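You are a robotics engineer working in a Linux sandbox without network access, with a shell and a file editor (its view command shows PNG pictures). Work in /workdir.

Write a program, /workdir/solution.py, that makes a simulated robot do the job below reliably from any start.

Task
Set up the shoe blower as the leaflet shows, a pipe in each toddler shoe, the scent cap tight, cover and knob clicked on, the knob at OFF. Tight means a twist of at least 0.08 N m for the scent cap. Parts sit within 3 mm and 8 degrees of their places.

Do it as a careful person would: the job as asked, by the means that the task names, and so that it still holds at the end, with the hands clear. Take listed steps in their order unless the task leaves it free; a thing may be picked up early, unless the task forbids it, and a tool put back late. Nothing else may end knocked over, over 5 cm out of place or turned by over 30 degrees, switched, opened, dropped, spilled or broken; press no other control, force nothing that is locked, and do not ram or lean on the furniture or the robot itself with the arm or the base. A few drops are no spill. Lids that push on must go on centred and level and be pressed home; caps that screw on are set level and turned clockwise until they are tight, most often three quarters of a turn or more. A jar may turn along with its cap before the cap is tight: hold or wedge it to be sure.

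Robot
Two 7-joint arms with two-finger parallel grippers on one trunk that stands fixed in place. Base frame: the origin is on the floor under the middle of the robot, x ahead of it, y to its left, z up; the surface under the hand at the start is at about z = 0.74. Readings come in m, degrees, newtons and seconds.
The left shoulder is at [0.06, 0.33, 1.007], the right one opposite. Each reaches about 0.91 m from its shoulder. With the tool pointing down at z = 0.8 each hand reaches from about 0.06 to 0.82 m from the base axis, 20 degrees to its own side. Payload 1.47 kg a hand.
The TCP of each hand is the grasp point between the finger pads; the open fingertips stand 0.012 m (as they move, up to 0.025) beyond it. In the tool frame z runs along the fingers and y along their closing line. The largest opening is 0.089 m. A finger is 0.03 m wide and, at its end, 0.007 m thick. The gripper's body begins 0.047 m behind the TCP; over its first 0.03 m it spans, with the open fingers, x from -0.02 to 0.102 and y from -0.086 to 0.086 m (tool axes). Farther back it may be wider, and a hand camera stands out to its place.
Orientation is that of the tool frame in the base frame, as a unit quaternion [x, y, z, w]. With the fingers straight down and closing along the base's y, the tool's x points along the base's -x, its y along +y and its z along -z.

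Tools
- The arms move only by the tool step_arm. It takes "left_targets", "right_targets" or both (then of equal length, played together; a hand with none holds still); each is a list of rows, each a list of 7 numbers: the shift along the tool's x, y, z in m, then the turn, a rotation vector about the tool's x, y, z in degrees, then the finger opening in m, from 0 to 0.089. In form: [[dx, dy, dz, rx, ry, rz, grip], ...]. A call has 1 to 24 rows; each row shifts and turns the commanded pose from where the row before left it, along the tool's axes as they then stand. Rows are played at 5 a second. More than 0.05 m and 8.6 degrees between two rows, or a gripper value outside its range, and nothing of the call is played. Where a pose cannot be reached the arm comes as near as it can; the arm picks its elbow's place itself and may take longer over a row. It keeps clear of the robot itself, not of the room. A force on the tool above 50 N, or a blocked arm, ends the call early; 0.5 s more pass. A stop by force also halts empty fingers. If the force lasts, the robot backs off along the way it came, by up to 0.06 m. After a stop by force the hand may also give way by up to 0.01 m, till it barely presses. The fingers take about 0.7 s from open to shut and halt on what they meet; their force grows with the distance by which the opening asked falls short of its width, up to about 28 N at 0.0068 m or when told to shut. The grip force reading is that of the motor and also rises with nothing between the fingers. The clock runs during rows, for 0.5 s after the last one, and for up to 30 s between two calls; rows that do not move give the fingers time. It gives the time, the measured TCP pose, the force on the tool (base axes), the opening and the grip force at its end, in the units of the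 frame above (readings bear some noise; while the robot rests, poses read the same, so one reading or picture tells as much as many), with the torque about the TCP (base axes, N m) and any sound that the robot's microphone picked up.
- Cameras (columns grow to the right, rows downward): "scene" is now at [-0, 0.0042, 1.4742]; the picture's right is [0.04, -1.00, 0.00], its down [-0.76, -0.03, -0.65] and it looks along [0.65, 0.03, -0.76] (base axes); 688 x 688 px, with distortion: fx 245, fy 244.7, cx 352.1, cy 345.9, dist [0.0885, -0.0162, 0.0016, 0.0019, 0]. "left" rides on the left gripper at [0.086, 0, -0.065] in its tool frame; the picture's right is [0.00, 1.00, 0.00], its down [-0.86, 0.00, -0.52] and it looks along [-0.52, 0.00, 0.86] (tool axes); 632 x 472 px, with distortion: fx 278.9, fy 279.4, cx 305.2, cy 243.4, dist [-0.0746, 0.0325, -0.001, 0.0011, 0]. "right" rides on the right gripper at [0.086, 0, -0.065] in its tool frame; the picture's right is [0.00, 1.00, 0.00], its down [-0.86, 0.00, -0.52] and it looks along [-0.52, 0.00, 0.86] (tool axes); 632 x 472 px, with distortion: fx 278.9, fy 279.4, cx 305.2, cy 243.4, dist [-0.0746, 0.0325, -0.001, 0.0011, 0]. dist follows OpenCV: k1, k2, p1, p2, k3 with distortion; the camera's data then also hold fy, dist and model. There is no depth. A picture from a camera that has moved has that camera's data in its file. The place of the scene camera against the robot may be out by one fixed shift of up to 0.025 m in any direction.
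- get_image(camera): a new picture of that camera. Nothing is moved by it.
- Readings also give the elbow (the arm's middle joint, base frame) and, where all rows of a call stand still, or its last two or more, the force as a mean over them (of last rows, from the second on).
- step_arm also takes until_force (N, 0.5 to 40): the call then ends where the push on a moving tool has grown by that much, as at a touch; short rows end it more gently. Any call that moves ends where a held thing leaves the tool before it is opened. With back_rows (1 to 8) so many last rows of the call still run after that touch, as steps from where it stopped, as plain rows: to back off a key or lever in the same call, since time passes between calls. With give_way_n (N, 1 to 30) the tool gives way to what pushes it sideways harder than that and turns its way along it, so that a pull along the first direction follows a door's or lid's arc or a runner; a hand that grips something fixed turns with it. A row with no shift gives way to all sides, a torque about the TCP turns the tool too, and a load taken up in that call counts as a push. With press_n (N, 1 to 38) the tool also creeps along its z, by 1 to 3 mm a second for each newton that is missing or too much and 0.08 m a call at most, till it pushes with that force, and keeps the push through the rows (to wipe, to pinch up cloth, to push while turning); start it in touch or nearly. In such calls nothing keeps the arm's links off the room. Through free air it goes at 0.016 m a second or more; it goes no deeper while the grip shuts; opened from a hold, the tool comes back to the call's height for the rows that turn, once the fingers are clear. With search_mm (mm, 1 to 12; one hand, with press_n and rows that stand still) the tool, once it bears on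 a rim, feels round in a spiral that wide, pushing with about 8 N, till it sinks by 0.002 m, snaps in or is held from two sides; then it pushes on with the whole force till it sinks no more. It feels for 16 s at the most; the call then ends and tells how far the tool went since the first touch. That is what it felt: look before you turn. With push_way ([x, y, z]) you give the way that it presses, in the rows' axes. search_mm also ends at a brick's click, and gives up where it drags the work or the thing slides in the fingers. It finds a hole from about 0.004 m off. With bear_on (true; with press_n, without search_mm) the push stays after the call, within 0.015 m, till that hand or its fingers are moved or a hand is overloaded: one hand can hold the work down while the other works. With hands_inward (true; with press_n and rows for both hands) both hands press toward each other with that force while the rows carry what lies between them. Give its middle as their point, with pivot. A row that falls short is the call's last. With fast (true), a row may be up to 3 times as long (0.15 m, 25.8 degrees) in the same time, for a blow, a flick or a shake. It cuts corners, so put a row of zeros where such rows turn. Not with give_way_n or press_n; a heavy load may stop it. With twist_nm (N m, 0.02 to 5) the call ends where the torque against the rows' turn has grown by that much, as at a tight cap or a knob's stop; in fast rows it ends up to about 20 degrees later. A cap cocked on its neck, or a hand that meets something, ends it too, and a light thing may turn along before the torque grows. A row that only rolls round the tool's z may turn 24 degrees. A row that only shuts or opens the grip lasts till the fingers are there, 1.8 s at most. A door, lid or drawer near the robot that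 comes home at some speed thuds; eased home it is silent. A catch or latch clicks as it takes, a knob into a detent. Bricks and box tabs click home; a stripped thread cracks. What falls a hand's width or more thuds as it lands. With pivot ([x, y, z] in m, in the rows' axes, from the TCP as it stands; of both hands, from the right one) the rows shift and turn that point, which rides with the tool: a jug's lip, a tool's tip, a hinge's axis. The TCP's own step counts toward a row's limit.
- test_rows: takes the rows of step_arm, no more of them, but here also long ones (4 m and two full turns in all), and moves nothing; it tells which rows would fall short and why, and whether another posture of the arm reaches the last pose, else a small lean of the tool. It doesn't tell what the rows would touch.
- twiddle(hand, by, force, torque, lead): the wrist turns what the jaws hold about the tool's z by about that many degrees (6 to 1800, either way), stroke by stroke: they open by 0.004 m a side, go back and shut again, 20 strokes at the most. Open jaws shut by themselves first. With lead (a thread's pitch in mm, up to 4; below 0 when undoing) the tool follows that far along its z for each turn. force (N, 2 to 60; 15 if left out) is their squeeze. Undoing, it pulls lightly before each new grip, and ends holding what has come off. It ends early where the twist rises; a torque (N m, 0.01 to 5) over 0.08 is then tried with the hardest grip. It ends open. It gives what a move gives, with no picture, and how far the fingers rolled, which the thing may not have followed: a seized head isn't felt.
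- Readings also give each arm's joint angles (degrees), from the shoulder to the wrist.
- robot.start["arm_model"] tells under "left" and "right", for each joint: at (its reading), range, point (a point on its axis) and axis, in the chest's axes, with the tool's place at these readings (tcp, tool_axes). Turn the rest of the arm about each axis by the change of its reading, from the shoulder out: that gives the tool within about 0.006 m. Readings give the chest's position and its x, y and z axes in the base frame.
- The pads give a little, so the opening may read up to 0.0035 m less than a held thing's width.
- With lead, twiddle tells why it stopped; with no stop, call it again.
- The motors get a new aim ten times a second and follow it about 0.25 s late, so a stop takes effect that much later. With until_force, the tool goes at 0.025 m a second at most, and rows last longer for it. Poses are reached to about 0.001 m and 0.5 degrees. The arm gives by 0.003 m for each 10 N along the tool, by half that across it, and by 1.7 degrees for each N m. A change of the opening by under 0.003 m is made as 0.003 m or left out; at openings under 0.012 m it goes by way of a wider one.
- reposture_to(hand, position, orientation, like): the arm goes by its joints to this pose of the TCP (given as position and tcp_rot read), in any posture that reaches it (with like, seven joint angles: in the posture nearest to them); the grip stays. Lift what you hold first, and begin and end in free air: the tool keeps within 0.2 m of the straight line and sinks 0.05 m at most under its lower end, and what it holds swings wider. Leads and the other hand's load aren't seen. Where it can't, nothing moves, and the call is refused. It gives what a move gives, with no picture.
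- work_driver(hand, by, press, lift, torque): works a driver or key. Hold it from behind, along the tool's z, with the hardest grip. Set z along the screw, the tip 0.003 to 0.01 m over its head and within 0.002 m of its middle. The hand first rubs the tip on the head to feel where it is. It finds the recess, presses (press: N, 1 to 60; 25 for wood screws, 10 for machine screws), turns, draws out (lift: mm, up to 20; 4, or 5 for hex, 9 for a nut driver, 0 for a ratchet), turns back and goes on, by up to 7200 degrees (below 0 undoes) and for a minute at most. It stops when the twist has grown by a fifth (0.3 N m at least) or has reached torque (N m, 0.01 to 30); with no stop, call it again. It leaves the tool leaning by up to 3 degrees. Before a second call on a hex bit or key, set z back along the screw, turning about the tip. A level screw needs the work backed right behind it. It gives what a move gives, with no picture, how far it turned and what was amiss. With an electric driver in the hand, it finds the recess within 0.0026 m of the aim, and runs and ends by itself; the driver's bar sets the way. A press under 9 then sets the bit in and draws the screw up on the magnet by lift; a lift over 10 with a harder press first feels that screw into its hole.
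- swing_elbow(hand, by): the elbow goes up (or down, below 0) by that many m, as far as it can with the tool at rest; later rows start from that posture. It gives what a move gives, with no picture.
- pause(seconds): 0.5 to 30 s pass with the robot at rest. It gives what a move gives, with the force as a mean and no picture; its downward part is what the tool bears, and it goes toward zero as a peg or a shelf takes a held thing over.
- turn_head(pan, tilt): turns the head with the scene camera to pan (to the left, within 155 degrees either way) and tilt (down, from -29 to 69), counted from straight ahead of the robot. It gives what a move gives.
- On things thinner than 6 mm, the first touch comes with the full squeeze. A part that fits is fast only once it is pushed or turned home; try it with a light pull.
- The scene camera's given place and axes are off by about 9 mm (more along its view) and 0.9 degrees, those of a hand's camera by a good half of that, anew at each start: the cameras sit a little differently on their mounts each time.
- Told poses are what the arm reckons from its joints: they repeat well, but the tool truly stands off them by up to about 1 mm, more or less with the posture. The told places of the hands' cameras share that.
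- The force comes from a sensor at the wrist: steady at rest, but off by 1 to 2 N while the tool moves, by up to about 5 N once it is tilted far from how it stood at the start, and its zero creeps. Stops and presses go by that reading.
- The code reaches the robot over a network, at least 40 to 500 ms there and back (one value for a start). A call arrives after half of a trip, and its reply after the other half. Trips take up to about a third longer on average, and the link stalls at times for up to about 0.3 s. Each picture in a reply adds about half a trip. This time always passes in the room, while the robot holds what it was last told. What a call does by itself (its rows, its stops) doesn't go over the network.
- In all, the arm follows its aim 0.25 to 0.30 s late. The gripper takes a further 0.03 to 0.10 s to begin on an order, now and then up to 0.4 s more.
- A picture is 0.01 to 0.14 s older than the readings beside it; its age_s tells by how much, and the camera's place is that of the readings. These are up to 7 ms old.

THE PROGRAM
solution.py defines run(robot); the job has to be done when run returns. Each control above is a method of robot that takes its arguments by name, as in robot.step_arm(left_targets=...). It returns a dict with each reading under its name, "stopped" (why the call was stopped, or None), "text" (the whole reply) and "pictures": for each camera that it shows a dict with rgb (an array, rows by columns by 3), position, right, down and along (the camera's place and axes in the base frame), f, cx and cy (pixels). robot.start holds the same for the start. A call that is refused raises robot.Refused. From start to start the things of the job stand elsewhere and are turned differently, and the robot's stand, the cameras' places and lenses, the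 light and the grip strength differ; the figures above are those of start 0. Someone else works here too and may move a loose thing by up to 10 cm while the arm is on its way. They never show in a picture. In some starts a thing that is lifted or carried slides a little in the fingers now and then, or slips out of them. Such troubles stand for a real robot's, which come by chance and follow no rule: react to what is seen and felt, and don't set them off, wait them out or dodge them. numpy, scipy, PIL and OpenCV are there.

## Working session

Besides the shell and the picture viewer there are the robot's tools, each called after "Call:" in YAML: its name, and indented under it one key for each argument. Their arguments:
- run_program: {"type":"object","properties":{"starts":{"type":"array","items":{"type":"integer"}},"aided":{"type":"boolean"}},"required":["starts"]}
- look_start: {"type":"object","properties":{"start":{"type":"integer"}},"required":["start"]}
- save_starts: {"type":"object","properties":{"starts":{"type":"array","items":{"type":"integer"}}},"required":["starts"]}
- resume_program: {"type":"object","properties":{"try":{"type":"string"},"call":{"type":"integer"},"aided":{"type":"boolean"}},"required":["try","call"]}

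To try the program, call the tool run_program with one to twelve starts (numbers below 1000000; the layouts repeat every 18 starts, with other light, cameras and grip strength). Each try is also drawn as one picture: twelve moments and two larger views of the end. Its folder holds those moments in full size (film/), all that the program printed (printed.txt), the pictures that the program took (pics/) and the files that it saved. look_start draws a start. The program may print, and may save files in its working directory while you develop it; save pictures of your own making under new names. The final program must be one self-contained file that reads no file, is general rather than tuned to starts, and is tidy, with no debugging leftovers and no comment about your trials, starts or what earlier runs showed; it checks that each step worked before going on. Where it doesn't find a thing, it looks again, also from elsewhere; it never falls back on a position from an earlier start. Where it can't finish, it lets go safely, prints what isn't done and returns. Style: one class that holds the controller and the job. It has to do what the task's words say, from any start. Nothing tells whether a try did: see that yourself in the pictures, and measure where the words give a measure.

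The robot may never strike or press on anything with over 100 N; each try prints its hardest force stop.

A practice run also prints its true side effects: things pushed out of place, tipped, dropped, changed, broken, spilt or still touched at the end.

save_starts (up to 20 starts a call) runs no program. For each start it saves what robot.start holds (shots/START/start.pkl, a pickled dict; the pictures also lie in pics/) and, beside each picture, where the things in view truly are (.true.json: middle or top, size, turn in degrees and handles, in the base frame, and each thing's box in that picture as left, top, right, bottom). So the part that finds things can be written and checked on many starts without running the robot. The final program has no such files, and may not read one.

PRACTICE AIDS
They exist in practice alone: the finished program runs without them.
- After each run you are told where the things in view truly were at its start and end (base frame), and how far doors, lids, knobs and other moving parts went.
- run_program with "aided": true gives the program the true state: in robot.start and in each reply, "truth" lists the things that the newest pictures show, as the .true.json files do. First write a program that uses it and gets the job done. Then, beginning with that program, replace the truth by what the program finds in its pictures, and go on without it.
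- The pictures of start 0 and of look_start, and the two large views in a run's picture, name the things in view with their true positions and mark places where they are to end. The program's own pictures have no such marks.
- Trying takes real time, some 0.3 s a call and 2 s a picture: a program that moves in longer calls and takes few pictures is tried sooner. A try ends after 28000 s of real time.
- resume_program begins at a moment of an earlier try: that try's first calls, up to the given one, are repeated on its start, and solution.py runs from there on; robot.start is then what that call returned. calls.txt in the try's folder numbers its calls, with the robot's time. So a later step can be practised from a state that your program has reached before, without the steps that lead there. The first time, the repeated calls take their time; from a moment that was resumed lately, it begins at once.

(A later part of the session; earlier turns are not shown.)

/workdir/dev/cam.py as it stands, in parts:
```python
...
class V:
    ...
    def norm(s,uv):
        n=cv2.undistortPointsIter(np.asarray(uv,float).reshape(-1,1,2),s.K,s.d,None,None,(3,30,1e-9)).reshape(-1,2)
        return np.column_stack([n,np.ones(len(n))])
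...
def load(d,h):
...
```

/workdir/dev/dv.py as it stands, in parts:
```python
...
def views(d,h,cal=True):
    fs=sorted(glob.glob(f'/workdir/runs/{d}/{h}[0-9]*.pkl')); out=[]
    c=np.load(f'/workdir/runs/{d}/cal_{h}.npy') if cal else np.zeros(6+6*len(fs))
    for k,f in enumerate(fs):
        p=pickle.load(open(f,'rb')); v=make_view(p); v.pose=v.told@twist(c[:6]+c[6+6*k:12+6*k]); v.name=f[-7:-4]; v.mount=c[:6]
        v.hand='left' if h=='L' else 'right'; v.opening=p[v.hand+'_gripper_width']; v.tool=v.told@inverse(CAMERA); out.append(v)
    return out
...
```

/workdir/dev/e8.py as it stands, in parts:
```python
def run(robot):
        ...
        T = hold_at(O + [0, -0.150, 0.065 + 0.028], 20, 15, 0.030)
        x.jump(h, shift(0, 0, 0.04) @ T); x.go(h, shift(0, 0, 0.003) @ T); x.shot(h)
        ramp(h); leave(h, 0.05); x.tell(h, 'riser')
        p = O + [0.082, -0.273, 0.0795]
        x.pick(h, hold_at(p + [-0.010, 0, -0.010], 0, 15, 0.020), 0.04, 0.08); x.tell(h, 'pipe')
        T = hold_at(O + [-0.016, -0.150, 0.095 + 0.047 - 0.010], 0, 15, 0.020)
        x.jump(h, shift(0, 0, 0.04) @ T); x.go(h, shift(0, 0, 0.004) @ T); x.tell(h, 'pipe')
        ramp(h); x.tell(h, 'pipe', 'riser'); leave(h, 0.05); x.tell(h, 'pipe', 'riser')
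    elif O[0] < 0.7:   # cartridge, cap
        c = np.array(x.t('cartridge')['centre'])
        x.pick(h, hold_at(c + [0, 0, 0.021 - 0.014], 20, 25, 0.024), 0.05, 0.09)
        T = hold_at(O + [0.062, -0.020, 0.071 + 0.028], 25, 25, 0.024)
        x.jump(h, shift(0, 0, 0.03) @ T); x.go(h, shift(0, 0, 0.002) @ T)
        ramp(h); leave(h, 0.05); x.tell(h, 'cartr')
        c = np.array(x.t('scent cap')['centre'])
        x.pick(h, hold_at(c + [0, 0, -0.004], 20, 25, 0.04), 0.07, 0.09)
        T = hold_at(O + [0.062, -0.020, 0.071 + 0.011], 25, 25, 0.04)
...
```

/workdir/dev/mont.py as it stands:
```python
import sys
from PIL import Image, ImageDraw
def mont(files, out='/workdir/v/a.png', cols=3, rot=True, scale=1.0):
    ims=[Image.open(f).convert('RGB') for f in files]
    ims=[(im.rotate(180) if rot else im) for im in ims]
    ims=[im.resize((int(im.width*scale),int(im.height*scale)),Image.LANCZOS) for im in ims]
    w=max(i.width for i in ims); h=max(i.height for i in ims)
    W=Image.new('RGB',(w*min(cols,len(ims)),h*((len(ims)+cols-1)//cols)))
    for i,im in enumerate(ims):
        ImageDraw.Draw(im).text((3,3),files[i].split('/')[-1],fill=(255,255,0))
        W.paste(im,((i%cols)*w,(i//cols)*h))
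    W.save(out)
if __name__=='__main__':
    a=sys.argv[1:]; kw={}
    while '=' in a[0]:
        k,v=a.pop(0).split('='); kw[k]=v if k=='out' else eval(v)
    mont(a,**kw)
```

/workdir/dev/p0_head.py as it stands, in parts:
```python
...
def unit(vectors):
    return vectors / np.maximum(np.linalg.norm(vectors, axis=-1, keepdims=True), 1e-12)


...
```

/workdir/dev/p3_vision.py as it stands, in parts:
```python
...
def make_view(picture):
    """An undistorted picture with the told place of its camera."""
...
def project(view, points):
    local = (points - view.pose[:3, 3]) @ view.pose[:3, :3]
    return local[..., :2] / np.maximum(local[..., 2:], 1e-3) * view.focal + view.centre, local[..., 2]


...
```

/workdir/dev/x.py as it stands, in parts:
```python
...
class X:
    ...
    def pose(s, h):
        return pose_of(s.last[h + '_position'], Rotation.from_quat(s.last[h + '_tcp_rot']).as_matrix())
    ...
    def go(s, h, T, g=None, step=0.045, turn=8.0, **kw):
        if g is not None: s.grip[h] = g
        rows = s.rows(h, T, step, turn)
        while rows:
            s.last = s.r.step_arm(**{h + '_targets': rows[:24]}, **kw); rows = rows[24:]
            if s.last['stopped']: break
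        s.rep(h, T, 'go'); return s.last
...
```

View /workdir/v/a.png

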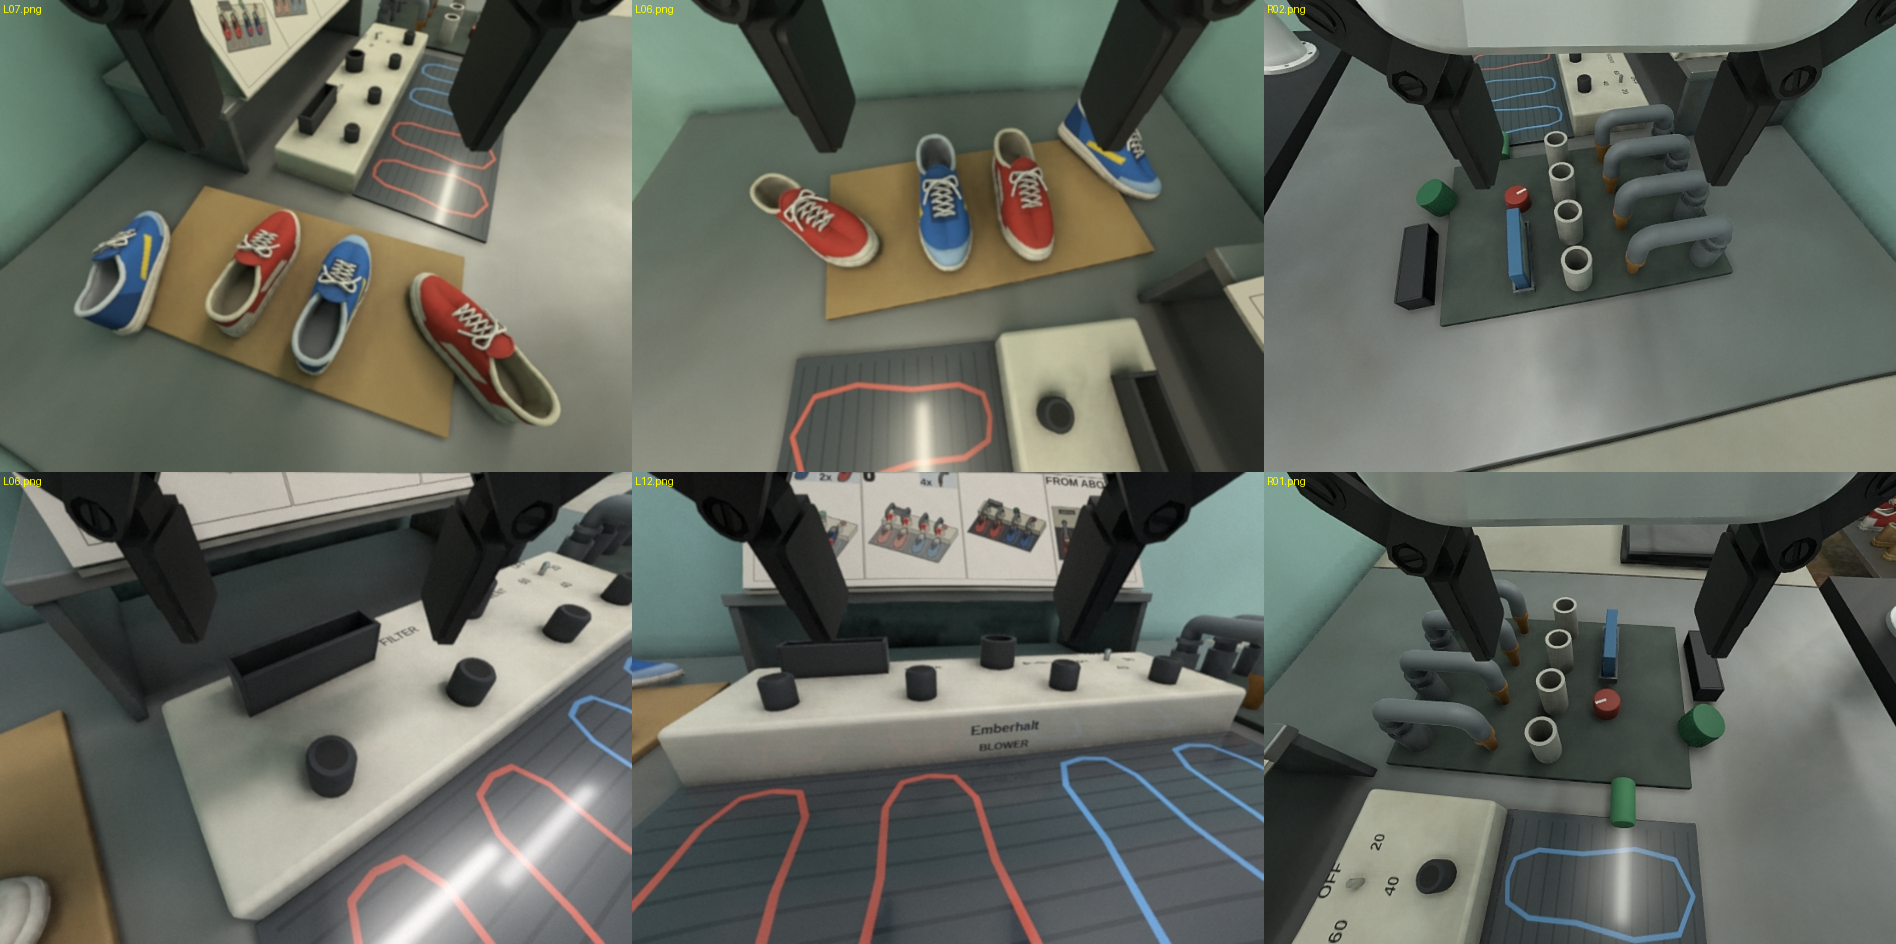

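```bash
cd /workdir/dev; cat >> dv.py <<'E'
def ray(d,name,u,v,rot=True):
    p=pickle.load(open(f'/workdir/runs/{d}/{name}.pkl','rb')); h=name[0]
    V=[w for w in views(d,h,os.path.exists(f'/workdir/runs/{d}/cal_{h}.npy')) if w.name==name][0]
    if rot: u,v=p['rgb'].shape[1]-1-u,p['rgb'].shape[0]-1-v
    K=np.array([[p['f'],0,p['cx']],[0,p['fy'],p['cy']],[0,0,1]]); n=cv2.undistortPoints(np.array([[[u,v]]],float),K,np.array(p['dist']))[0,0]
    return V.pose[:3,3],unit(V.pose[:3,:3]@np.r_[n,1])
def tri(*rays):
    A=sum(np.eye(3)-np.outer(d,d) for o,d in rays); b=sum((np.eye(3)-np.outer(d,d))@o for o,d in rays); p=np.linalg.solve(A,b)
    return p,[round(1000*np.linalg.norm(np.cross(p-o,d)),1) for o,d in rays]
def on(r,z,axis=2): return r[0]+r[1]*(z-r[0][axis])/r[1][axis]
E
cat > k5.py <<'E'
exec(open('/workdir/dev/dv.py').read())
O=np.array([.6622,.1686,.74]); d='004_start3'
for n,a in (('shelf',[('L06',3,111),('L12',91,125)]),('leaf',[('L06',75,98),('L12',111,116)])):
    p,e=tri(*[ray(d,*k) for k in a]); print(n,(p-O)*1000,e)
    print('  right',(on(ray(d,'L12',517 if n=='shelf' else 511,125 if n=='shelf' else 114),p[2])-O)*1000)
print('leg',(on(ray(d,'L06',143,248),.74)-O)*1000)
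d='007_start21'
print('leg',(on(ray(d,'L07',247,170),.74)-O)*1000,(on(ray(d,'L06',1140-632,301),.74)-O)*1000,(on(ray(d,'R01',1375-1264,774-472),.74)-O)*1000)
for n,u,v in (('L06',693-632,112),('L06',1060-632,88),('L06',1250-632,190),('L06',1160-632,90),('L06',640-632,190),('R02',1783-1264,130),('R02',1890-1264,240),('R02',1890-1264,375),('R02',1480-1264,470),('L07',2,262),('L07',130,135),('L07',5,445)):
    print(n,u,v,on(ray(d,n,u,v),.74))
for n,u,v in (('L06',826-632,319),('L06',1154-632,250),('L06',832-632,175),('L07',205,187),('L07',463,259),('L07',446,437),('R02',1441-1264,324),('R02',1732-1264,271),('R01',1388-1264,764-472),('R01',1690-1264,786-472),('R01',1675-1264,627-472)):
    print(n,u,v,(on(ray(d,n,u,v),.748)-O)*1000)
# leaflet top from scene camera
import json
for s in (3,0):
    p=pickle.load(open(f'/workdir/shots/{s}/start.pkl','rb'))['pictures']['scene']; v=make_view(p); im=v.rgb.astype(np.uint8).copy()
    o=O if s==3 else np.array([.712,.068,.74])
    for x,z in ((.13,.11),(.15,.2),(.2,.4),(.2,.45),(.25,.45)):
        a,b=project(v,o+np.array([[x,-.21,z],[x,.21,z]]))[0]; cv2.line(im,tuple(a.astype(int)),tuple(b.astype(int)),(255,0,255),1)
    cv2.imwrite(f'/workdir/v/u{s}.png',cv2.resize(im[120:400,180:520,::-1],None,fx=2.5,fy=2.5,interpolation=cv2.INTER_CUBIC))
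E
python3 k5.py; cd ..; python3 dev/mont.py rot=False cols=2 v/u3.png v/u0.png
```

```text
shelf [135.45 242.32 106.48] [np.float64(0.7), np.float64(0.7)]
  right [  97.42 -208.3   106.48]
leaf [110.82 210.04 115.1 ] [np.float64(0.1), np.float64(0.1)]
  right [ 184.98 -276.4   115.1 ]
leg [129.49 233.41   0.  ]
leg [136.79 220.79   0.  ] [141.52 234.55   0.  ] [ 104.23 -229.3     0.  ]
L06 61 112 [0.18 0.78 0.74]
L06 428 88 [0.83 0.79 0.74]
L06 618 190 [1.03 0.54 0.74]
L06 528 90 [1.01 0.77 0.74]
L06 8 190 [0.18 0.61 0.74]
R02 519 130 [ 0.97 -0.09  0.74]
R02 626 240 [ 0.99 -0.3   0.74]
R02 626 375 [ 0.88 -0.42  0.74]
R02 216 470 [ 0.51 -0.43  0.74]
L07 2 262 [1.   0.66 0.74]
L07 130 135 [1.04 0.4  0.74]
L07 5 445 [0.81 0.77 0.74]
L06 194 319 [-187.13  243.85    8.  ]
L06 522 250 [177.93 288.45   8.  ]
L06 200 175 [-208.96  436.78    8.  ]
L07 205 187 [168.9  279.68   8.  ]
L07 463 259 [-194.04  237.82    8.  ]
L07 446 437 [-215.73  426.      8.  ]
R02 177 324 [-193.17 -476.22    8.  ]
R02 468 271 [ 111.98 -472.38    8.  ]
R01 124 292 [  89.21 -238.78    8.  ]
R01 426 314 [-211.22 -246.17    8.  ]
R01 411 155 [-210.83 -458.11    8.  ]
```

View /workdir/v/a.png

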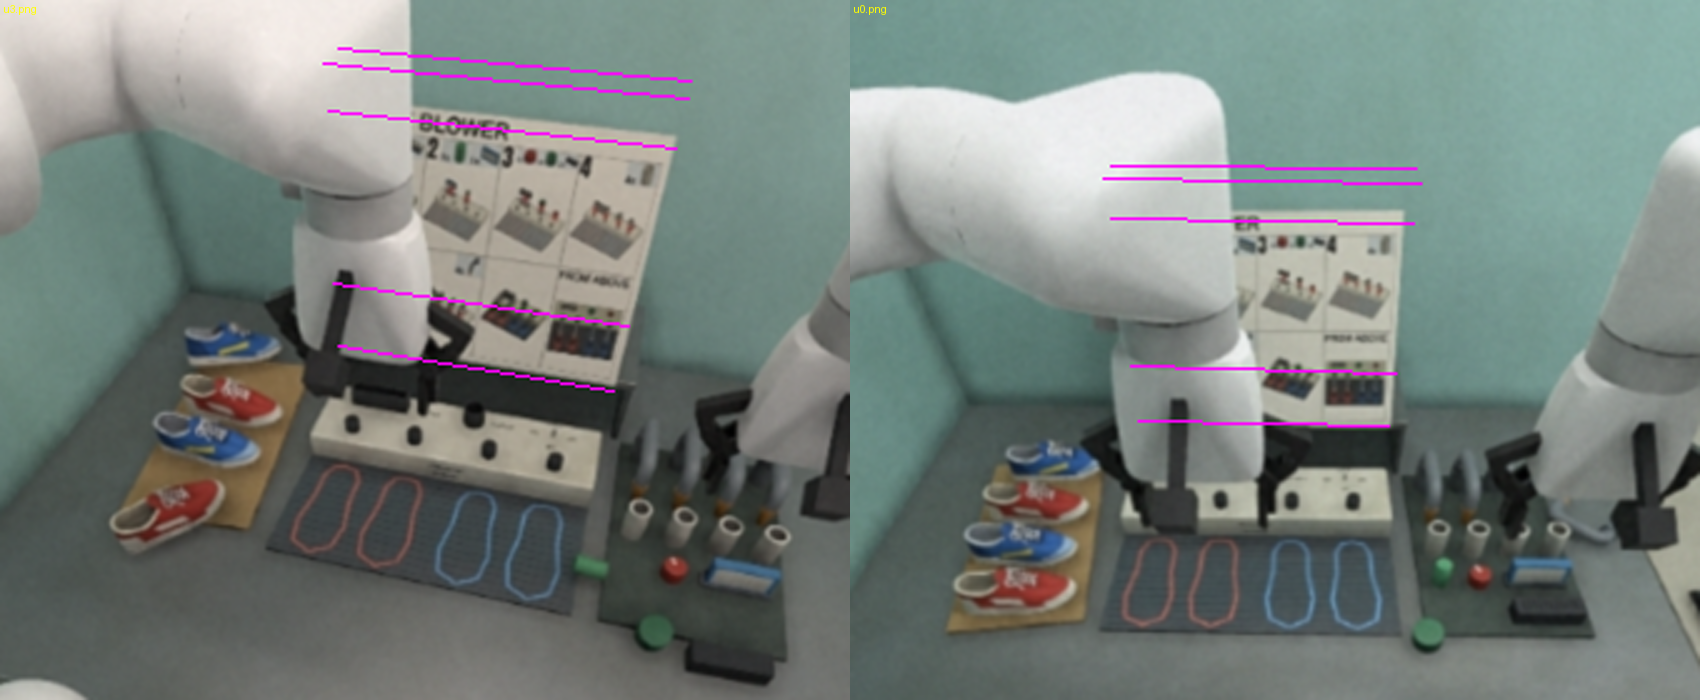

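```bash
cd /workdir/dev; cat > k5.py <<'E'
exec(open('/workdir/dev/dv.py').read())
from itertools import combinations
S=cv2.SIFT_create()
for d,O in (('004_start3',np.array([.6622,.1686,.74])),('005_start0',np.array([.712,.068,.74]))):
    V=views(d,'L')+views(d,'R'); F=[S.detectAndCompute(cv2.resize(v.rgb.astype(np.uint8),None,fx=2,fy=2),None) for v in V]; P=[]
    for i,j in combinations(range(len(V)),2):
        if V[i].hand!=V[j].hand or np.linalg.norm(V[i].pose[:3,3]-V[j].pose[:3,3])<.04: continue
        for m,n in cv2.BFMatcher().knnMatch(F[i][1],F[j][1],k=2):
            if m.distance<.7*n.distance:
                r=[(v.pose[:3,3],unit(v.pose[:3,:3]@np.r_[((np.array(k.pt)-.5)/2-v.centre)/v.focal,1])) for v,k in ((V[i],F[i][0][m.queryIdx]),(V[j],F[j][0][m.trainIdx]))]
                if r[0][1]@r[1][1]>.985: continue
                p,e=tri(*r); p=(p-O)*1000
                if max(e)<.5 and p[2]>100 and 80<p[0]<260 and abs(p[1])<230: P.append(p)
    P=np.array(P); A=np.c_[np.ones(len(P)),P[:,1],P[:,2]-110]; w=np.ones(len(P))
    for it in range(20): c=np.linalg.lstsq(A*w[:,None],P[:,0]*w,rcond=None)[0]; w=1/np.sqrt(1+((A@c-P[:,0])/2)**2)
    print(len(P),c,P.min(0),P.max(0),np.median(abs(A@c-P[:,0])))
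E
python3 k5.py
```

```text
8 [107.15  -0.     0.58] [ 113.66 -100.48  117.1 ] [133.54 129.41 141.35] 0.5877200576879318
34 [107.91  -0.     0.58] [ 111.86 -143.47  118.51] [255.77 205.21 371.2 ] 0.49521167302505376
```

```bash
cd /workdir/dev; sed -i 's/elif O\[0\] < 0.7:/elif O[1] < 0.1:/' e8.py; cat p0_head.py p1_kin.py x.py e8.py > ../solution.py
```

```text
(no output)
```

Call:
run_program:
  starts: [4,16,7]
  aided: true

```text
start 4: the program ran to its end; ended at 124 s after 81 calls; force stops 0; side effects: none; picture: runs/011_start4/film.png
truly, at the start (base frame, m): riser tube middle [0.603, -0.105, 0.773], turned -90.0 degrees; air pipe middle [0.709, -0.105, 0.789], turned -90.0 degrees; riser tube middle [0.603, -0.163, 0.773], turned -90.0 degrees; air pipe middle [0.709, -0.163, 0.789], turned -90.0 degrees; riser tube middle [0.603, -0.221, 0.773], turned -90.0 degrees; air pipe middle [0.709, -0.221, 0.789], turned -90.0 degrees; riser tube middle [0.603, -0.279, 0.773], turned -90.0 degrees; air pipe middle [0.709, -0.279, 0.789], turned -90.0 degrees; air filter middle [0.543, -0.242, 0.77], turned -90.0 degrees; scent cartridge middle [0.54, -0.105, 0.769], turned -90.0 degrees; red toddler shoe middle [0.503, 0.504, 0.778], turned -87.0 degrees; red toddler shoe middle [0.683, 0.501, 0.778], turned -93.0 degrees; blue toddler shoe middle [0.593, 0.51, 0.778], turned -94.0 degrees; blue toddler shoe middle [0.775, 0.597, 0.778], turned 98.0 degrees; filter cover middle [0.399, -0.227, 0.754], turned 3.0 degrees; scent cap middle [0.483, -0.121, 0.763], turned 162.0 degrees
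truly, at the end (base frame, m): riser tube middle [0.661, 0.018, 0.811], turned -84.0 degrees; air pipe middle [0.619, 0.018, 0.825], turned -89.0 degrees; riser tube middle [0.603, -0.163, 0.773], turned -90.0 degrees; air pipe middle [0.709, -0.163, 0.789], turned -90.0 degrees; riser tube middle [0.603, -0.221, 0.773], turned -90.0 degrees; air pipe middle [0.709, -0.221, 0.789], turned -90.0 degrees; riser tube middle [0.603, -0.279, 0.773], turned -90.0 degrees; air pipe middle [0.709, -0.279, 0.789], turned -90.0 degrees; air filter middle [0.543, -0.242, 0.77], turned -90.0 degrees; scent cartridge middle [0.54, -0.105, 0.769], turned -90.0 degrees; red toddler shoe middle [0.503, 0.504, 0.778], turned -87.0 degrees; red toddler shoe middle [0.683, 0.501, 0.778], turned -93.0 degrees; blue toddler shoe middle [0.593, 0.51, 0.778], turned -94.0 degrees; blue toddler shoe middle [0.775, 0.597, 0.778], turned 98.0 degrees; filter cover middle [0.399, -0.227, 0.754], turned 3.0 degrees; scent cap middle [0.483, -0.121, 0.763], turned 162.0 degrees

start 16: the program ran to its end; ended at 212 s after 152 calls; force stops 0; side effects: none; picture: runs/011_start16/film.png
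truly, at the start (base frame, m): riser tube middle [0.603, -0.205, 0.773], turned -90.0 degrees; air pipe middle [0.709, -0.205, 0.789], turned -90.0 degrees; riser tube middle [0.603, -0.263, 0.773], turned -90.0 degrees; air pipe middle [0.709, -0.263, 0.789], turned -90.0 degrees; riser tube middle [0.595, -0.326, 0.773], turned -30.0 degrees; air pipe middle [0.709, -0.321, 0.789], turned -90.0 degrees; riser tube middle [0.603, -0.379, 0.773], turned -90.0 degrees; air pipe middle [0.709, -0.379, 0.789], turned -90.0 degrees; air filter middle [0.543, -0.342, 0.77], turned -90.0 degrees; scent cartridge middle [0.539, -0.186, 0.769], turned -67.0 degrees; red toddler shoe middle [0.502, 0.409, 0.778], turned -85.0 degrees; red toddler shoe middle [0.682, 0.412, 0.778], turned -91.0 degrees; blue toddler shoe middle [0.592, 0.419, 0.778], turned -92.0 degrees; blue toddler shoe middle [0.798, 0.417, 0.778], turned 77.0 degrees; filter cover middle [0.48, -0.342, 0.762], turned -90.0 degrees; scent cap middle [0.473, -0.211, 0.763], turned -73.0 degrees
truly, at the end (base frame, m): riser tube middle [0.603, -0.205, 0.773], turned -90.0 degrees; air pipe middle [0.709, -0.205, 0.789], turned -90.0 degrees; riser tube middle [0.603, -0.263, 0.773], turned -90.0 degrees; air pipe middle [0.709, -0.263, 0.789], turned -90.0 degrees; riser tube middle [0.595, -0.326, 0.773], turned -30.0 degrees; air pipe middle [0.709, -0.321, 0.789], turned -90.0 degrees; riser tube middle [0.603, -0.379, 0.773], turned -90.0 degrees; air pipe middle [0.709, -0.379, 0.789], turned -90.0 degrees; air filter middle [0.543, -0.342, 0.77], turned -90.0 degrees; scent cartridge middle [0.725, 0.048, 0.807], turned -65.0 degrees; red toddler shoe middle [0.502, 0.409, 0.778], turned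 -85.0 degrees; red toddler shoe middle [0.682, 0.412, 0.778], turned -91.0 degrees; blue toddler shoe middle [0.592, 0.419, 0.778], turned -92.0 degrees; blue toddler shoe middle [0.798, 0.417, 0.778], turned 77.0 degrees; filter cover middle [0.48, -0.342, 0.762], turned -90.0 degrees; scent cap middle [0.724, 0.048, 0.816], turned 115.0 degrees

start 7: the program ran to its end; ended at 153 s after 85 calls; force stops 0; side effects: none; picture: runs/011_start7/film.png
truly, at the start (base frame, m): riser tube middle [0.593, -0.155, 0.773], turned 127.0 degrees; air pipe middle [0.769, -0.134, 0.771], turned 94.0 degrees; riser tube middle [0.603, -0.213, 0.773], turned -90.0 degrees; air pipe middle [0.709, -0.213, 0.789], turned -90.0 degrees; riser tube middle [0.603, -0.271, 0.773], turned -90.0 degrees; air pipe middle [0.709, -0.271, 0.789], turned -90.0 degrees; riser tube middle [0.584, -0.318, 0.773], turned -166.0 degrees; air pipe middle [0.762, -0.327, 0.771], turned 107.0 degrees; air filter middle [0.543, -0.292, 0.77], turned -90.0 degrees; scent cartridge middle [0.51, -0.105, 0.755], turned -128.0 degrees; red toddler shoe middle [0.464, 0.428, 0.778], turned -85.0 degrees; red toddler shoe middle [0.672, 0.495, 0.778], turned -93.0 degrees; blue toddler shoe middle [0.585, 0.46, 0.778], turned -93.0 degrees; blue toddler shoe middle [0.79, 0.422, 0.778], turned -129.0 degrees; filter cover middle [0.48, -0.292, 0.762], turned -90.0 degrees; scent cap middle [0.441, -0.196, 0.761], turned -58.0 degrees
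truly, at the end (base frame, m): riser tube middle [0.593, -0.155, 0.773], turned 127.0 degrees; air pipe middle [0.769, -0.134, 0.771], turned 94.0 degrees; riser tube middle [0.603, -0.213, 0.773], turned -90.0 degrees; air pipe middle [0.709, -0.213, 0.789], turned -90.0 degrees; riser tube middle [0.603, -0.271, 0.773], turned -90.0 degrees; air pipe middle [0.709, -0.271, 0.789], turned -90.0 degrees; riser tube middle [0.584, -0.318, 0.773], turned -166.0 degrees; air pipe middle [0.762, -0.327, 0.771], turned 105.0 degrees; scent cartridge middle [0.51, -0.105, 0.755], turned -128.0 degrees; red toddler shoe middle [0.464, 0.428, 0.778], turned -85.0 degrees; red toddler shoe middle [0.672, 0.495, 0.778], turned -93.0 degrees; blue toddler shoe middle [0.585, 0.46, 0.778], turned -93.0 degrees; blue toddler shoe middle [0.79, 0.422, 0.778], turned -129.0 degrees; filter cover middle [0.724, 0.243, 0.819], turned -90.0 degrees; scent cap middle [0.441, -0.196, 0.761], turned -58.0 degrees; timer knob middle [0.543, -0.212, 0.758], turned -65.0 degrees
```

```bash
cd /workdir; cat > dev/lg.sh <<'E'
#!/bin/bash
# compact log of the newest run of a start
d=$(ls -d /workdir/runs/*_start$1 | tail -1)
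grep -v '^still\|^jump\|^press' $d/log.txt | sed -e "s/'stopped': .stopped in row [0-9]* (\(right\|left\) hand): /STOP /" -e 's/ j \[[^]]*\]//' -e 's/  */ /g' | cut -c1-${2:-170} | grep -v '^go.*err \[ *-\?0\.[0-9]* *-\?0\.[0-9]* *-\?0\.[0-9]* *\]' | grep -v 'T .* -90.0 0 \[0.748'
E
chmod +x dev/lg.sh; dev/lg.sh 4; python3 dev/mont.py scale=0.6 cols=5 $(ls -d runs/*_start4 | tail -1)/R*.png
```

```text
go right t12.8 [ 0.5327 -0.1642 0.7995] err [1.1 1.5 0.5] 0.2 F [-0.3, 0.1, 1.0] w 0.044 
go right t14.4 [ 0.5327 -0.1642 0.7795] err [-0.7 -1.4 -0.5] 0.2 F [0.0, -0.7, 0.7] w 0.044 
 shot R00
go right t22.5 [0.7137 0.0258 0.8315] err [-0.6 1.2 1.4] 0.3 F [-0.8, -0.4, 1.4] w 0.0316 
 shot R01
 [0.7127, 0.0251, 0.8243] F [0.2, -0.6, 0.4] M [-0.04, -0.08, -0.03] w 0.0316 
 [0.7134, 0.0252, 0.818] F [-0.8, -1.0, 4.6] M [-0.05, -0.03, 0.01] w 0.0316 
 [0.7133, 0.025, 0.8178] F [-1.8, -1.4, 9.5] M [-0.04, -0.03, 0.03] w 0.0316 
 [0.7128, 0.0247, 0.8172] F [-0.5, -0.5, 13.5] M [0.01, -0.09, 0.04] w 0.0316 
 [0.7126, 0.0248, 0.8169] F [-0.7, -1.5, 18.9] M [0.04, -0.16, 0.03] w 0.0316 
 [0.7122, 0.0244, 0.8161] F [1.7, 0.3, 22.8] M [-0.04, -0.23, 0.02] w 0.0316 {'heard': 'snap'}
 [0.7123, 0.0246, 0.8154] F [1.7, 0.3, 27.8] M [0.11, -0.32, 0.01] w 0.0316 
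 [0.7121, 0.0247, 0.8128] F [-3.1, -2.3, 3.1] M [0.01, 0.05, -0.01] w 0.0316 {STOP the arm was blocked (hand on something outside); the commanded pose is now the measured
 shot R02
 [0.7121, 0.0246, 0.8128] F [-0.2, -0.5, 0.9] M [0.01, 0.04, 0.02] w 0.0316 
go right t46.1 [0.7119 0.0239 0.8721] err [-1. 0.2 -0.3] 0.1 F [0.0, -0.2, 0.5] w 0.0505 
 shot R03
 shot R04
 [0.6563, 0.0158, 0.8526] F [-0.2, -0.5, 0.4] M [0.01, -0.01, 0.01] w 0.0297 
 [0.6562, 0.0154, 0.8364] F [-1.8, -1.4, 3.9] M [-0.02, 0.03, 0.0] w 0.0297 
 [0.656, 0.0153, 0.8363] F [0.2, -0.3, 8.3] M [-0.02, 0.0, 0.01] w 0.0297 
 [0.6559, 0.0154, 0.8362] F [-0.6, -0.4, 13.7] M [-0.13, 0.0, 0.01] w 0.0297 
 [0.6557, 0.0153, 0.8361] F [0.4, 0.3, 18.4] M [-0.15, -0.07, 0.01] w 0.0297 
 [0.6556, 0.0152, 0.8362] F [-1.5, -1.8, 24.9] M [-0.23, -0.06, 0.02] w 0.0297 
 [0.6556, 0.0154, 0.8361] F [2.5, 1.0, 29.3] M [0.08, -0.11, 0.12] w 0.0297 
 [0.6555, 0.0153, 0.8359] F [0.9, -0.4, 33.7] M [0.01, -0.18, 0.12] w 0.0292 
 [0.6554, 0.0146, 0.8359] F [2.1, 1.1, 4.3] M [0.1, -0.17, 0.03] w 0.0292 
go right t83.1 [0.6543 0.0146 0.8949] err [-1.2 -1.5 -3.4] 0.2 F [0.4, -0.3, 0.1] w 0.0505 
 shot R05
 T riser tube [0.662, 0.018, 0.81] -82.0 0 [0.785, 0.835]
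go right t89.9 [ 0.7275 -0.105 0.8339] err [0.5 0.1 1.1] 0.4 F [-0.3, 0.0, 0.4] w 0.0397 
 shot R06
 T air pipe [0.708, -0.104, 0.868] -90.0 0 [0.828, 0.909]
go right t97.7 [0.6395 0.018 0.9004] err [0.6 0. 1.2] 0.2 F [-0.2, -0.1, -0.1] w 0.0208 
 shot R07
 T air pipe [0.621, 0.019, 0.856] -90.0 0 [0.815, 0.897]
 [0.6403, 0.0181, 0.8925] F [-0.3, -0.1, 0.0] M [0.0, -0.05, 0.01] w 0.0208 
 [0.6398, 0.018, 0.8749] F [-0.3, -0.1, 0.6] M [0.01, -0.02, 0.01] w 0.0208 
 [0.6394, 0.0183, 0.8748] F [-1.1, -0.8, 9.0] M [0.04, -0.08, 0.0] w 0.0208 
 [0.6394, 0.0183, 0.8748] F [-1.7, -1.4, 14.7] M [-0.01, -0.01, 0.01] w 0.0208 
 [0.6393, 0.018, 0.8748] F [-0.2, -0.3, 19.1] M [0.03, -0.2, 0.0] w 0.0208 
 [0.6391, 0.0179, 0.8748] F [-1.2, -0.5, 24.0] M [-0.03, -0.21, -0.01] w 0.0208 
 [0.6388, 0.0178, 0.8746] F [-0.3, 0.5, 28.5] M [-0.06, -0.31, -0.01] w 0.0208 
 [0.6389, 0.0178, 0.8737] F [0.4, -0.4, 33.6] M [0.0, -0.39, 0.0] w 0.0208 
 shot R08
 T riser tube [0.662, 0.018, 0.81] -82.0 0 [0.785, 0.835]
 T air pipe [0.621, 0.019, 0.829] -90.0 0 [0.788, 0.87]
 [0.6374, 0.0149, 0.8737] F [1.6, 1.0, 3.3] M [0.04, -0.27, 0.03] w 0.0208 
go right t122.0 [0.6367 0.0146 0.9325] err [-1.4 -0.9 -3.3] 0.1 F [-0.4, 0.2, -0.2] w 0.0497 
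 shot R09
 T riser tube [0.661, 0.018, 0.811] -84.0 4 [0.785, 0.837]
 T air pipe [0.619, 0.018, 0.825] -89.0 9 [0.776, 0.874]
```

View /workdir/v/a.png

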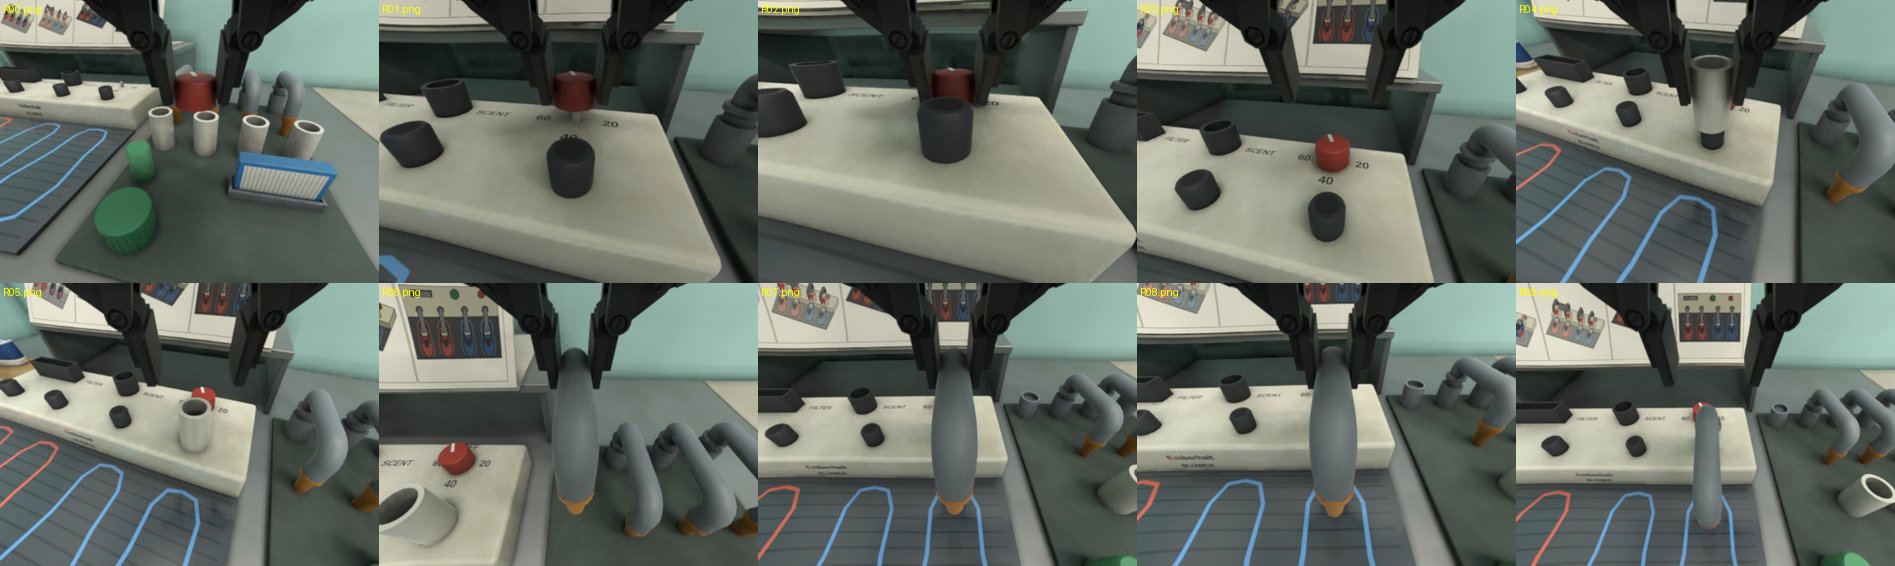

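```bash
cd /workdir; dev/lg.sh 16 200; echo; dev/lg.sh 7; python3 dev/mont.py scale=0.6 cols=5 runs/011_start16/R*.png runs/011_start7/L*.png
```

```text
 [0.7148, 0.0431, 0.8576] F [-0.1, -0.1, 0.5] M [0.02, 0.02, 0.01] w 0.024 
 [0.7147, 0.0432, 0.8571] F [-0.3, -0.4, 5.3] M [0.06, 0.01, 0.03] w 0.024 
 [0.7149, 0.0435, 0.8542] F [-2.9, -1.8, 10.0] M [0.03, 0.06, 0.01] w 0.024 
 [0.714, 0.0434, 0.8509] F [-0.5, -1.2, 12.9] M [0.15, -0.12, 0.08] w 0.024 
 [0.7135, 0.0434, 0.8434] F [0.3, 0.4, 14.3] M [0.11, -0.12, 0.02] w 0.024 
 [0.7137, 0.0434, 0.8383] F [-0.1, -1.1, 22.7] M [0.16, -0.09, 0.02] w 0.024 
 [0.7136, 0.0431, 0.8381] F [0.8, -0.2, 28.9] M [0.24, 0.05, 0.04] w 0.024 
 [0.7135, 0.0429, 0.8381] F [-2.7, -1.9, 2.2] M [0.08, 0.09, 0.03] w 0.024 {STOP the arm was blocked (hand on something outside); the commanded pose is now the measured one', 'stopped in row 6 (right 
 [0.7135, 0.0429, 0.8381] F [0.2, -0.5, 0.6] M [0.09, 0.11, 0.03] w 0.024 
 shot R00
 T scent cartridge [0.724, 0.048, 0.808] -62.0 3 [0.787, 0.83]
go right t49.2 [ 0.4634 -0.2145 0.7808] err [-0.5 -1.1 -0.4] 0.2 F [-0.2, -0.6, 0.3] w 0.0696 
 [0.7139, 0.0442, 0.8405] F [-0.2, -0.3, 0.5] M [0.03, 0.02, 0.01] w 0.0396 
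 [0.7136, 0.0437, 0.8393] F [0.1, -0.1, 5.3] M [0.01, 0.15, 0.01] w 0.0396 
 [0.7136, 0.0437, 0.8393] F [-0.3, -0.8, 9.2] M [-0.04, 0.14, 0.01] w 0.0396 
 shot R01
 T scent cap [0.724, 0.048, 0.822] -69.0 0 [0.807, 0.837]
 [0.7136, 0.0436, 0.8394] F [0.3, 0.1, 4.1] M [0.05, -0.02, 0.0] w 0.0396 
turned -40.05723793848318
 [0.7129, 0.0514, 0.8393] F [0.9, -1.0, 4.2] M [0.01, -0.04, 0.03] w 0.0396 
 shot R02
 T scent cap [0.724, 0.048, 0.822] -109.0 0 [0.807, 0.837]
go right t74.0 [0.7148 0.0437 0.8392] err [ 0.1 -0.6 -1. ] 0.3 F [-0.3, -0.5, 0.8] w 0.0548 
turned -40.24586564035508
 [0.7143, 0.0513, 0.8394] F [-4.4, -1.5, 4.4] M [0.0, 0.14, 0.0] w 0.0396 
go right t81.0 [0.7142 0.0512 0.8445] err [ 0.9 -0.5 -3. ] 0.1 F [0.2, -0.1, 0.5] w 0.0548 
go right t82.4 [0.7149 0.0472 0.8407] err [-0.1 -0.6 1. ] 0.2 F [0.1, -0.6, -0.4] w 0.0548 
turned -40.084692852244075
 [0.7134, 0.0514, 0.8396] F [-4.9, -0.3, 3.8] M [0.02, 0.1, -0.02] w 0.0396 
go right t90.4 [0.7134 0.0513 0.8446] err [ 1.1 -0.9 -4. ] 0.1 F [0.1, -0.3, 0.4] w 0.0548 
go right t91.8 [0.7146 0.047 0.8402] err [-0.5 1. 0.6] 0.5 F [-0.2, -0.5, 0.7] w 0.0548 
go right t93.9 [0.7148 0.0437 0.8398] err [ 0.1 -0.3 -1.2] 0.4 F [-0.3, -0.6, 0.6] w 0.0548 
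turned -39.82784581047588
 [0.714, 0.0512, 0.8388] F [-0.6, 2.4, 4.7] M [0.01, 0.12, 0.06] w 0.0396 
 shot R03
 T scent cap [0.724, 0.048, 0.82] 131.0 0 [0.805, 0.835]
go right t102.0 [0.7141 0.0512 0.8438] err [ 0.7 -1.4 -3.9] 0.5 F [0.4, -0.6, 0.2] w 0.0544 
go right t103.4 [0.7148 0.0467 0.8395] err [-0.9 1. 0.3] 0.4 F [0.3, -0.3, 0.6] w 0.0544 
go right t104.8 [0.7148 0.0437 0.8391] err [ 0.3 -1.2 0.2] 0.3 F [-0.1, -0.3, 0.6] w 0.0544 
turned -40.152582949496264
 [0.7144, 0.0511, 0.8392] F [-1.0, -0.1, 4.3] M [0.04, 0.13, 0.04] w 0.0396 
go right t113.1 [0.7151 0.0469 0.8402] err [-1. 1. 0.7] 0.3 F [0.3, -0.5, 0.1] w 0.0548 
turned -40.36800154754201
 [0.7135, 0.0514, 0.839] F [-3.2, -1.4, 4.7] M [0.02, 0.16, -0.01] w 0.0396 
go right t121.5 [0.7135 0.0513 0.844 ] err [ 0.1 -1.1 -2.8] 0.0 F [0.5, -0.3, 0.2] w 0.0548 
go right t122.9 [0.7142 0.0469 0.8402] err [1.1 0.7 0.1] 0.5 F [0.5, -0.4, 0.4] w 0.0548 
turned -39.93197923399748
 [0.7138, 0.0512, 0.8388] F [-1.6, 0.4, 3.5] M [0.06, 0.08, 0.0] w 0.0396 
 shot R04
 T scent cap [0.724, 0.048, 0.819] 10.0 0 [0.804, 0.834]
go right t132.4 [0.7138 0.0512 0.8438] err [ 0.4 -1.3 -3.7] 0.2 F [0.5, -0.3, 0.2] w 0.0548 
go right t133.7 [0.7145 0.0468 0.8395] err [-0.2 1.2 0.5] 0.2 F [0.2, -0.2, 0.6] w 0.0548 
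go right t136.0 [0.7148 0.0437 0.8389] err [ 0.1 0.2 -1.2] 0.7 F [-0.1, -0.5, 0.5] w 0.0548 
turned -40.06661227678035
 [0.7142, 0.0512, 0.8383] F [-3.4, -1.4, 5.1] M [0.02, 0.15, 0.01] w 0.0396 
go right t142.2 [0.7141 0.0511 0.8433] err [ 0.2 -1. -2.4] 0.0 F [0.1, -0.5, 0.3] w 0.0548 
go right t144.7 [0.7148 0.0437 0.8386] err [0. 1.3 0.8] 0.4 F [-0.4, -0.1, 0.6] w 0.0548 
go right t145.5 [0.7148 0.0437 0.8386] err [ 0.6 -0.4 -1.4] 0.5 F [-0.1, -0.5, 0.4] w 0.0548 
turned -40.1894383784022
 [0.7141, 0.0514, 0.8372] F [-3.1, 0.6, 4.3] M [-0.01, 0.11, 0.02] w 0.0396 
go right t152.2 [0.7141 0.0514 0.8422] err [ 1. -1.3 -3.3] 0.1 F [0.5, -0.6, 0.4] w 0.0544 
go right t155.6 [0.7148 0.0437 0.8375] err [ 0.4 -0.7 -1. ] 0.3 F [0.0, -0.7, 0.5] w 0.0544 
turned -40.0268862459892
 [0.7143, 0.051, 0.8377] F [-2.3, 0.8, 5.2] M [-0.21, 0.15, 0.06] w 0.0396 
 shot R05
 T scent cap [0.724, 0.048, 0.818] -111.0 0 [0.802, 0.833]
go right t163.1 [0.7142 0.0511 0.8427] err [ 0.1 -1.2 -2.9] 0.1 F [0.1, -0.9, 0.3] w 0.0548 
turned -39.92703526920138
 [0.7137, 0.0511, 0.8376] F [-4.2, -2.8, 4.5] M [0.1, 0.11, 0.04] w 0.0396 
go right t173.0 [0.7137 0.0511 0.8426] err [ 1. 0.5 -3.1] 0.0 F [0.1, -0.6, 0.2] w 0.0548 
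go right t174.4 [0.7147 0.0476 0.8386] err [-0.4 -0.7 1.1] 0.3 F [0.0, -0.7, 0.3] w 0.0548 
turned -40.10993259136097
 [0.7141, 0.0513, 0.8372] F [-4.9, -1.0, 4.5] M [0.03, 0.14, 0.03] w 0.0396 
go right t182.6 [0.7141 0.0513 0.8421] err [ 1.1 -0.9 -3.1] 0.2 F [0.4, -0.5, -0.1] w 0.0548 
turned -39.62626511965766
 [0.714, 0.0513, 0.8367] F [-1.5, 0.2, 3.7] M [-0.03, 0.13, 0.13] w 0.0396 
 shot R06
 T scent cap [0.724, 0.048, 0.816] 129.0 0 [0.801, 0.831]
go right t193.4 [0.714 0.0513 0.8417] err [ 0. -1.2 -2.8] 0.0 F [0.5, -0.6, 0.0] w 0.0544 
go right t194.6 [0.7144 0.0469 0.838 ] err [0. 1.3 0.1] 0.4 F [0.2, -0.7, 0.2] w 0.0544 
turned -18.379634066044247
 [0.7147, 0.0476, 0.8371] F [2.8, 2.5, 0.4] M [0.11, 0.02, -0.07] w 0.0396 {STOP the torque grew by the amount asked; the commanded pose is now the measured one', 'stopped in row 6 (right hand)': 'the
 shot R07
 T scent cap [0.724, 0.048, 0.816] 115.0 0 [0.801, 0.831]
go right t204.0 [0.7147 0.0476 0.842 ] err [-1. -0.6 0.6] 0.0 F [0.3, -0.9, 0.2] w 0.0548 
go right t205.1 [0.7142 0.0453 0.8398] err [ 0.1 0.3 -1.3] 0.4 F [-0.1, -0.6, 0.5] w 0.0548 
go right t206.1 [0.7148 0.0437 0.8369] err [-0.6 0.3 1.2] 0.2 F [0.2, -0.3, 0.1] w 0.0548 
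 shot R08
 T scent cartridge [0.725, 0.048, 0.807] -65.0 0 [0.786, 0.828]
 T scent cap [0.724, 0.048, 0.816] 115.0 0 [0.801, 0.831]

go right t14.9 [ 0.543 -0.292 0.8233] err [ 0.2 1.4 -0.6] 0.2 F [0.3, -0.3, 0.0] w 0.034 
go right t16.4 [ 0.543 -0.292 0.8033] err [ 0.3 -1.1 0.1] 0.2 F [0.0, -0.1, 0.1] w 0.034 
go right t20.3 [ 0.5432 -0.2931 0.9033] err [-1.1 -0.9 -0.4] 0.3 F [-0.1, -0.5, -0.4] w 0.014 
go right t26.3 [0.55 0.03 0.7983] err [-0.2 1.1 3.2] 0.2 F [-0.3, -0.2, 0.1] w 0.014 {STOP the force on the tool changed by as much as was asked; the commanded pose now l
go left t41.1 [0.55 0.03 0.8213] err [-1.2 -0.3 -0.5] 0.2 F [0.0, 0.3, 0.0] w 0.034 
 shot L00
go left t51.9 [0.724 0.243 0.8708] err [ 0.6 -0.8 1.8] 0.2 F [-0.2, 0.2, 0.1] w 0.014 
 shot L01
 [0.7246, 0.2417, 0.8642] F [-0.1, -0.2, -0.1] M [-0.01, -0.02, 0.0] w 0.014 
 [0.7248, 0.2416, 0.8597] F [-1.4, 0.1, 5.5] M [0.03, 0.06, 0.0] w 0.014 
 [0.7249, 0.2411, 0.8556] F [-2.1, 0.2, 8.1] M [0.08, 0.06, 0.08] w 0.014 
 [0.7245, 0.2413, 0.8423] F [-0.3, -0.2, 6.8] M [-0.02, 0.04, 0.04] w 0.014 
 [0.7243, 0.2416, 0.8402] F [-2.4, 0.6, 18.5] M [0.15, 0.06, 0.0] w 0.014 
 [0.7242, 0.2416, 0.8402] F [-1.2, 0.2, 25.0] M [0.2, 0.11, -0.02] w 0.014 
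 [0.7241, 0.2416, 0.8401] F [0.2, 0.5, 29.2] M [0.22, 0.18, -0.01] w 0.014 
 [0.724, 0.2417, 0.8399] F [1.2, -0.1, 34.2] M [0.16, 0.13, -0.05] w 0.014 
 shot L02
 T air filter [0.724, 0.244, 0.807] -90.0 0 [0.785, 0.83]
 [0.7226, 0.2417, 0.8401] F [0.4, 0.0, 4.0] M [0.06, -0.09, 0.03] w 0.014 
go left t76.7 [0.7216 0.2415 0.899 ] err [-1.5 -0.2 -3.6] 0.2 F [0.5, 0.2, -0.4] w 0.024 
 shot L03
 T air filter [0.723, 0.244, 0.808] -90.0 1 [0.785, 0.83]
go right t96.7 [0.55 0.03 0.788] err [0.4 0. 1.2] 0.2 F [0.0, 0.3, 0.1] w 0.028 
go right t98.3 [0.55 0.03 0.782] err [-0.2 -0.4 3.7] 0.2 F [0.1, -0.1, 0.5] w 0.028 {STOP the force on the tool changed by as much as was asked; the commanded pose now li
 shot L04
 shot L05
 [0.7244, 0.2435, 0.8648] F [0.0, 0.0, 0.1] M [0.0, 0.0, 0.0] w 0.028 
 [0.7238, 0.2432, 0.8465] F [-0.2, 0.1, 0.3] M [-0.01, -0.03, 0.0] w 0.028 
 [0.7244, 0.2436, 0.8443] F [-0.9, 0.9, 8.9] M [-0.01, 0.05, 0.0] w 0.028 
 [0.7238, 0.2438, 0.8432] F [-0.5, 0.2, 13.6] M [0.06, 0.26, 0.0] w 0.028 {'heard': 'snap'}
 [0.7237, 0.2437, 0.8431] F [-1.3, 0.4, 19.5] M [-0.11, 0.1, 0.0] w 0.028 
 [0.7236, 0.2438, 0.8431] F [0.8, 0.2, 24.1] M [0.01, 0.07, -0.04] w 0.028 
 [0.7236, 0.2438, 0.843] F [0.0, 0.0, 30.4] M [-0.02, 0.2, -0.02] w 0.028 
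 [0.7235, 0.2438, 0.8429] F [1.1, 0.2, 34.4] M [0.08, 0.16, -0.04] w 0.028 
 shot L06
 T air filter [0.723, 0.244, 0.808] -90.0 1 [0.785, 0.83]
 T filter cover [0.724, 0.243, 0.819] -90.0 0 [0.805, 0.834]
 [0.7235, 0.2437, 0.8429] F [1.1, -0.6, 4.5] M [0.09, 0.09, -0.02] w 0.028 
go left t147.6 [0.7236 0.2448 0.9029] err [-1. 1.3 -2.8] 0.0 F [0.0, 0.0, 0.8] w 0.038 
 shot L07
 T air filter [0.723, 0.244, 0.808] -90.0 1 [0.785, 0.83]
 T filter cover [0.724, 0.243, 0.819] -90.0 0 [0.805, 0.834]
```

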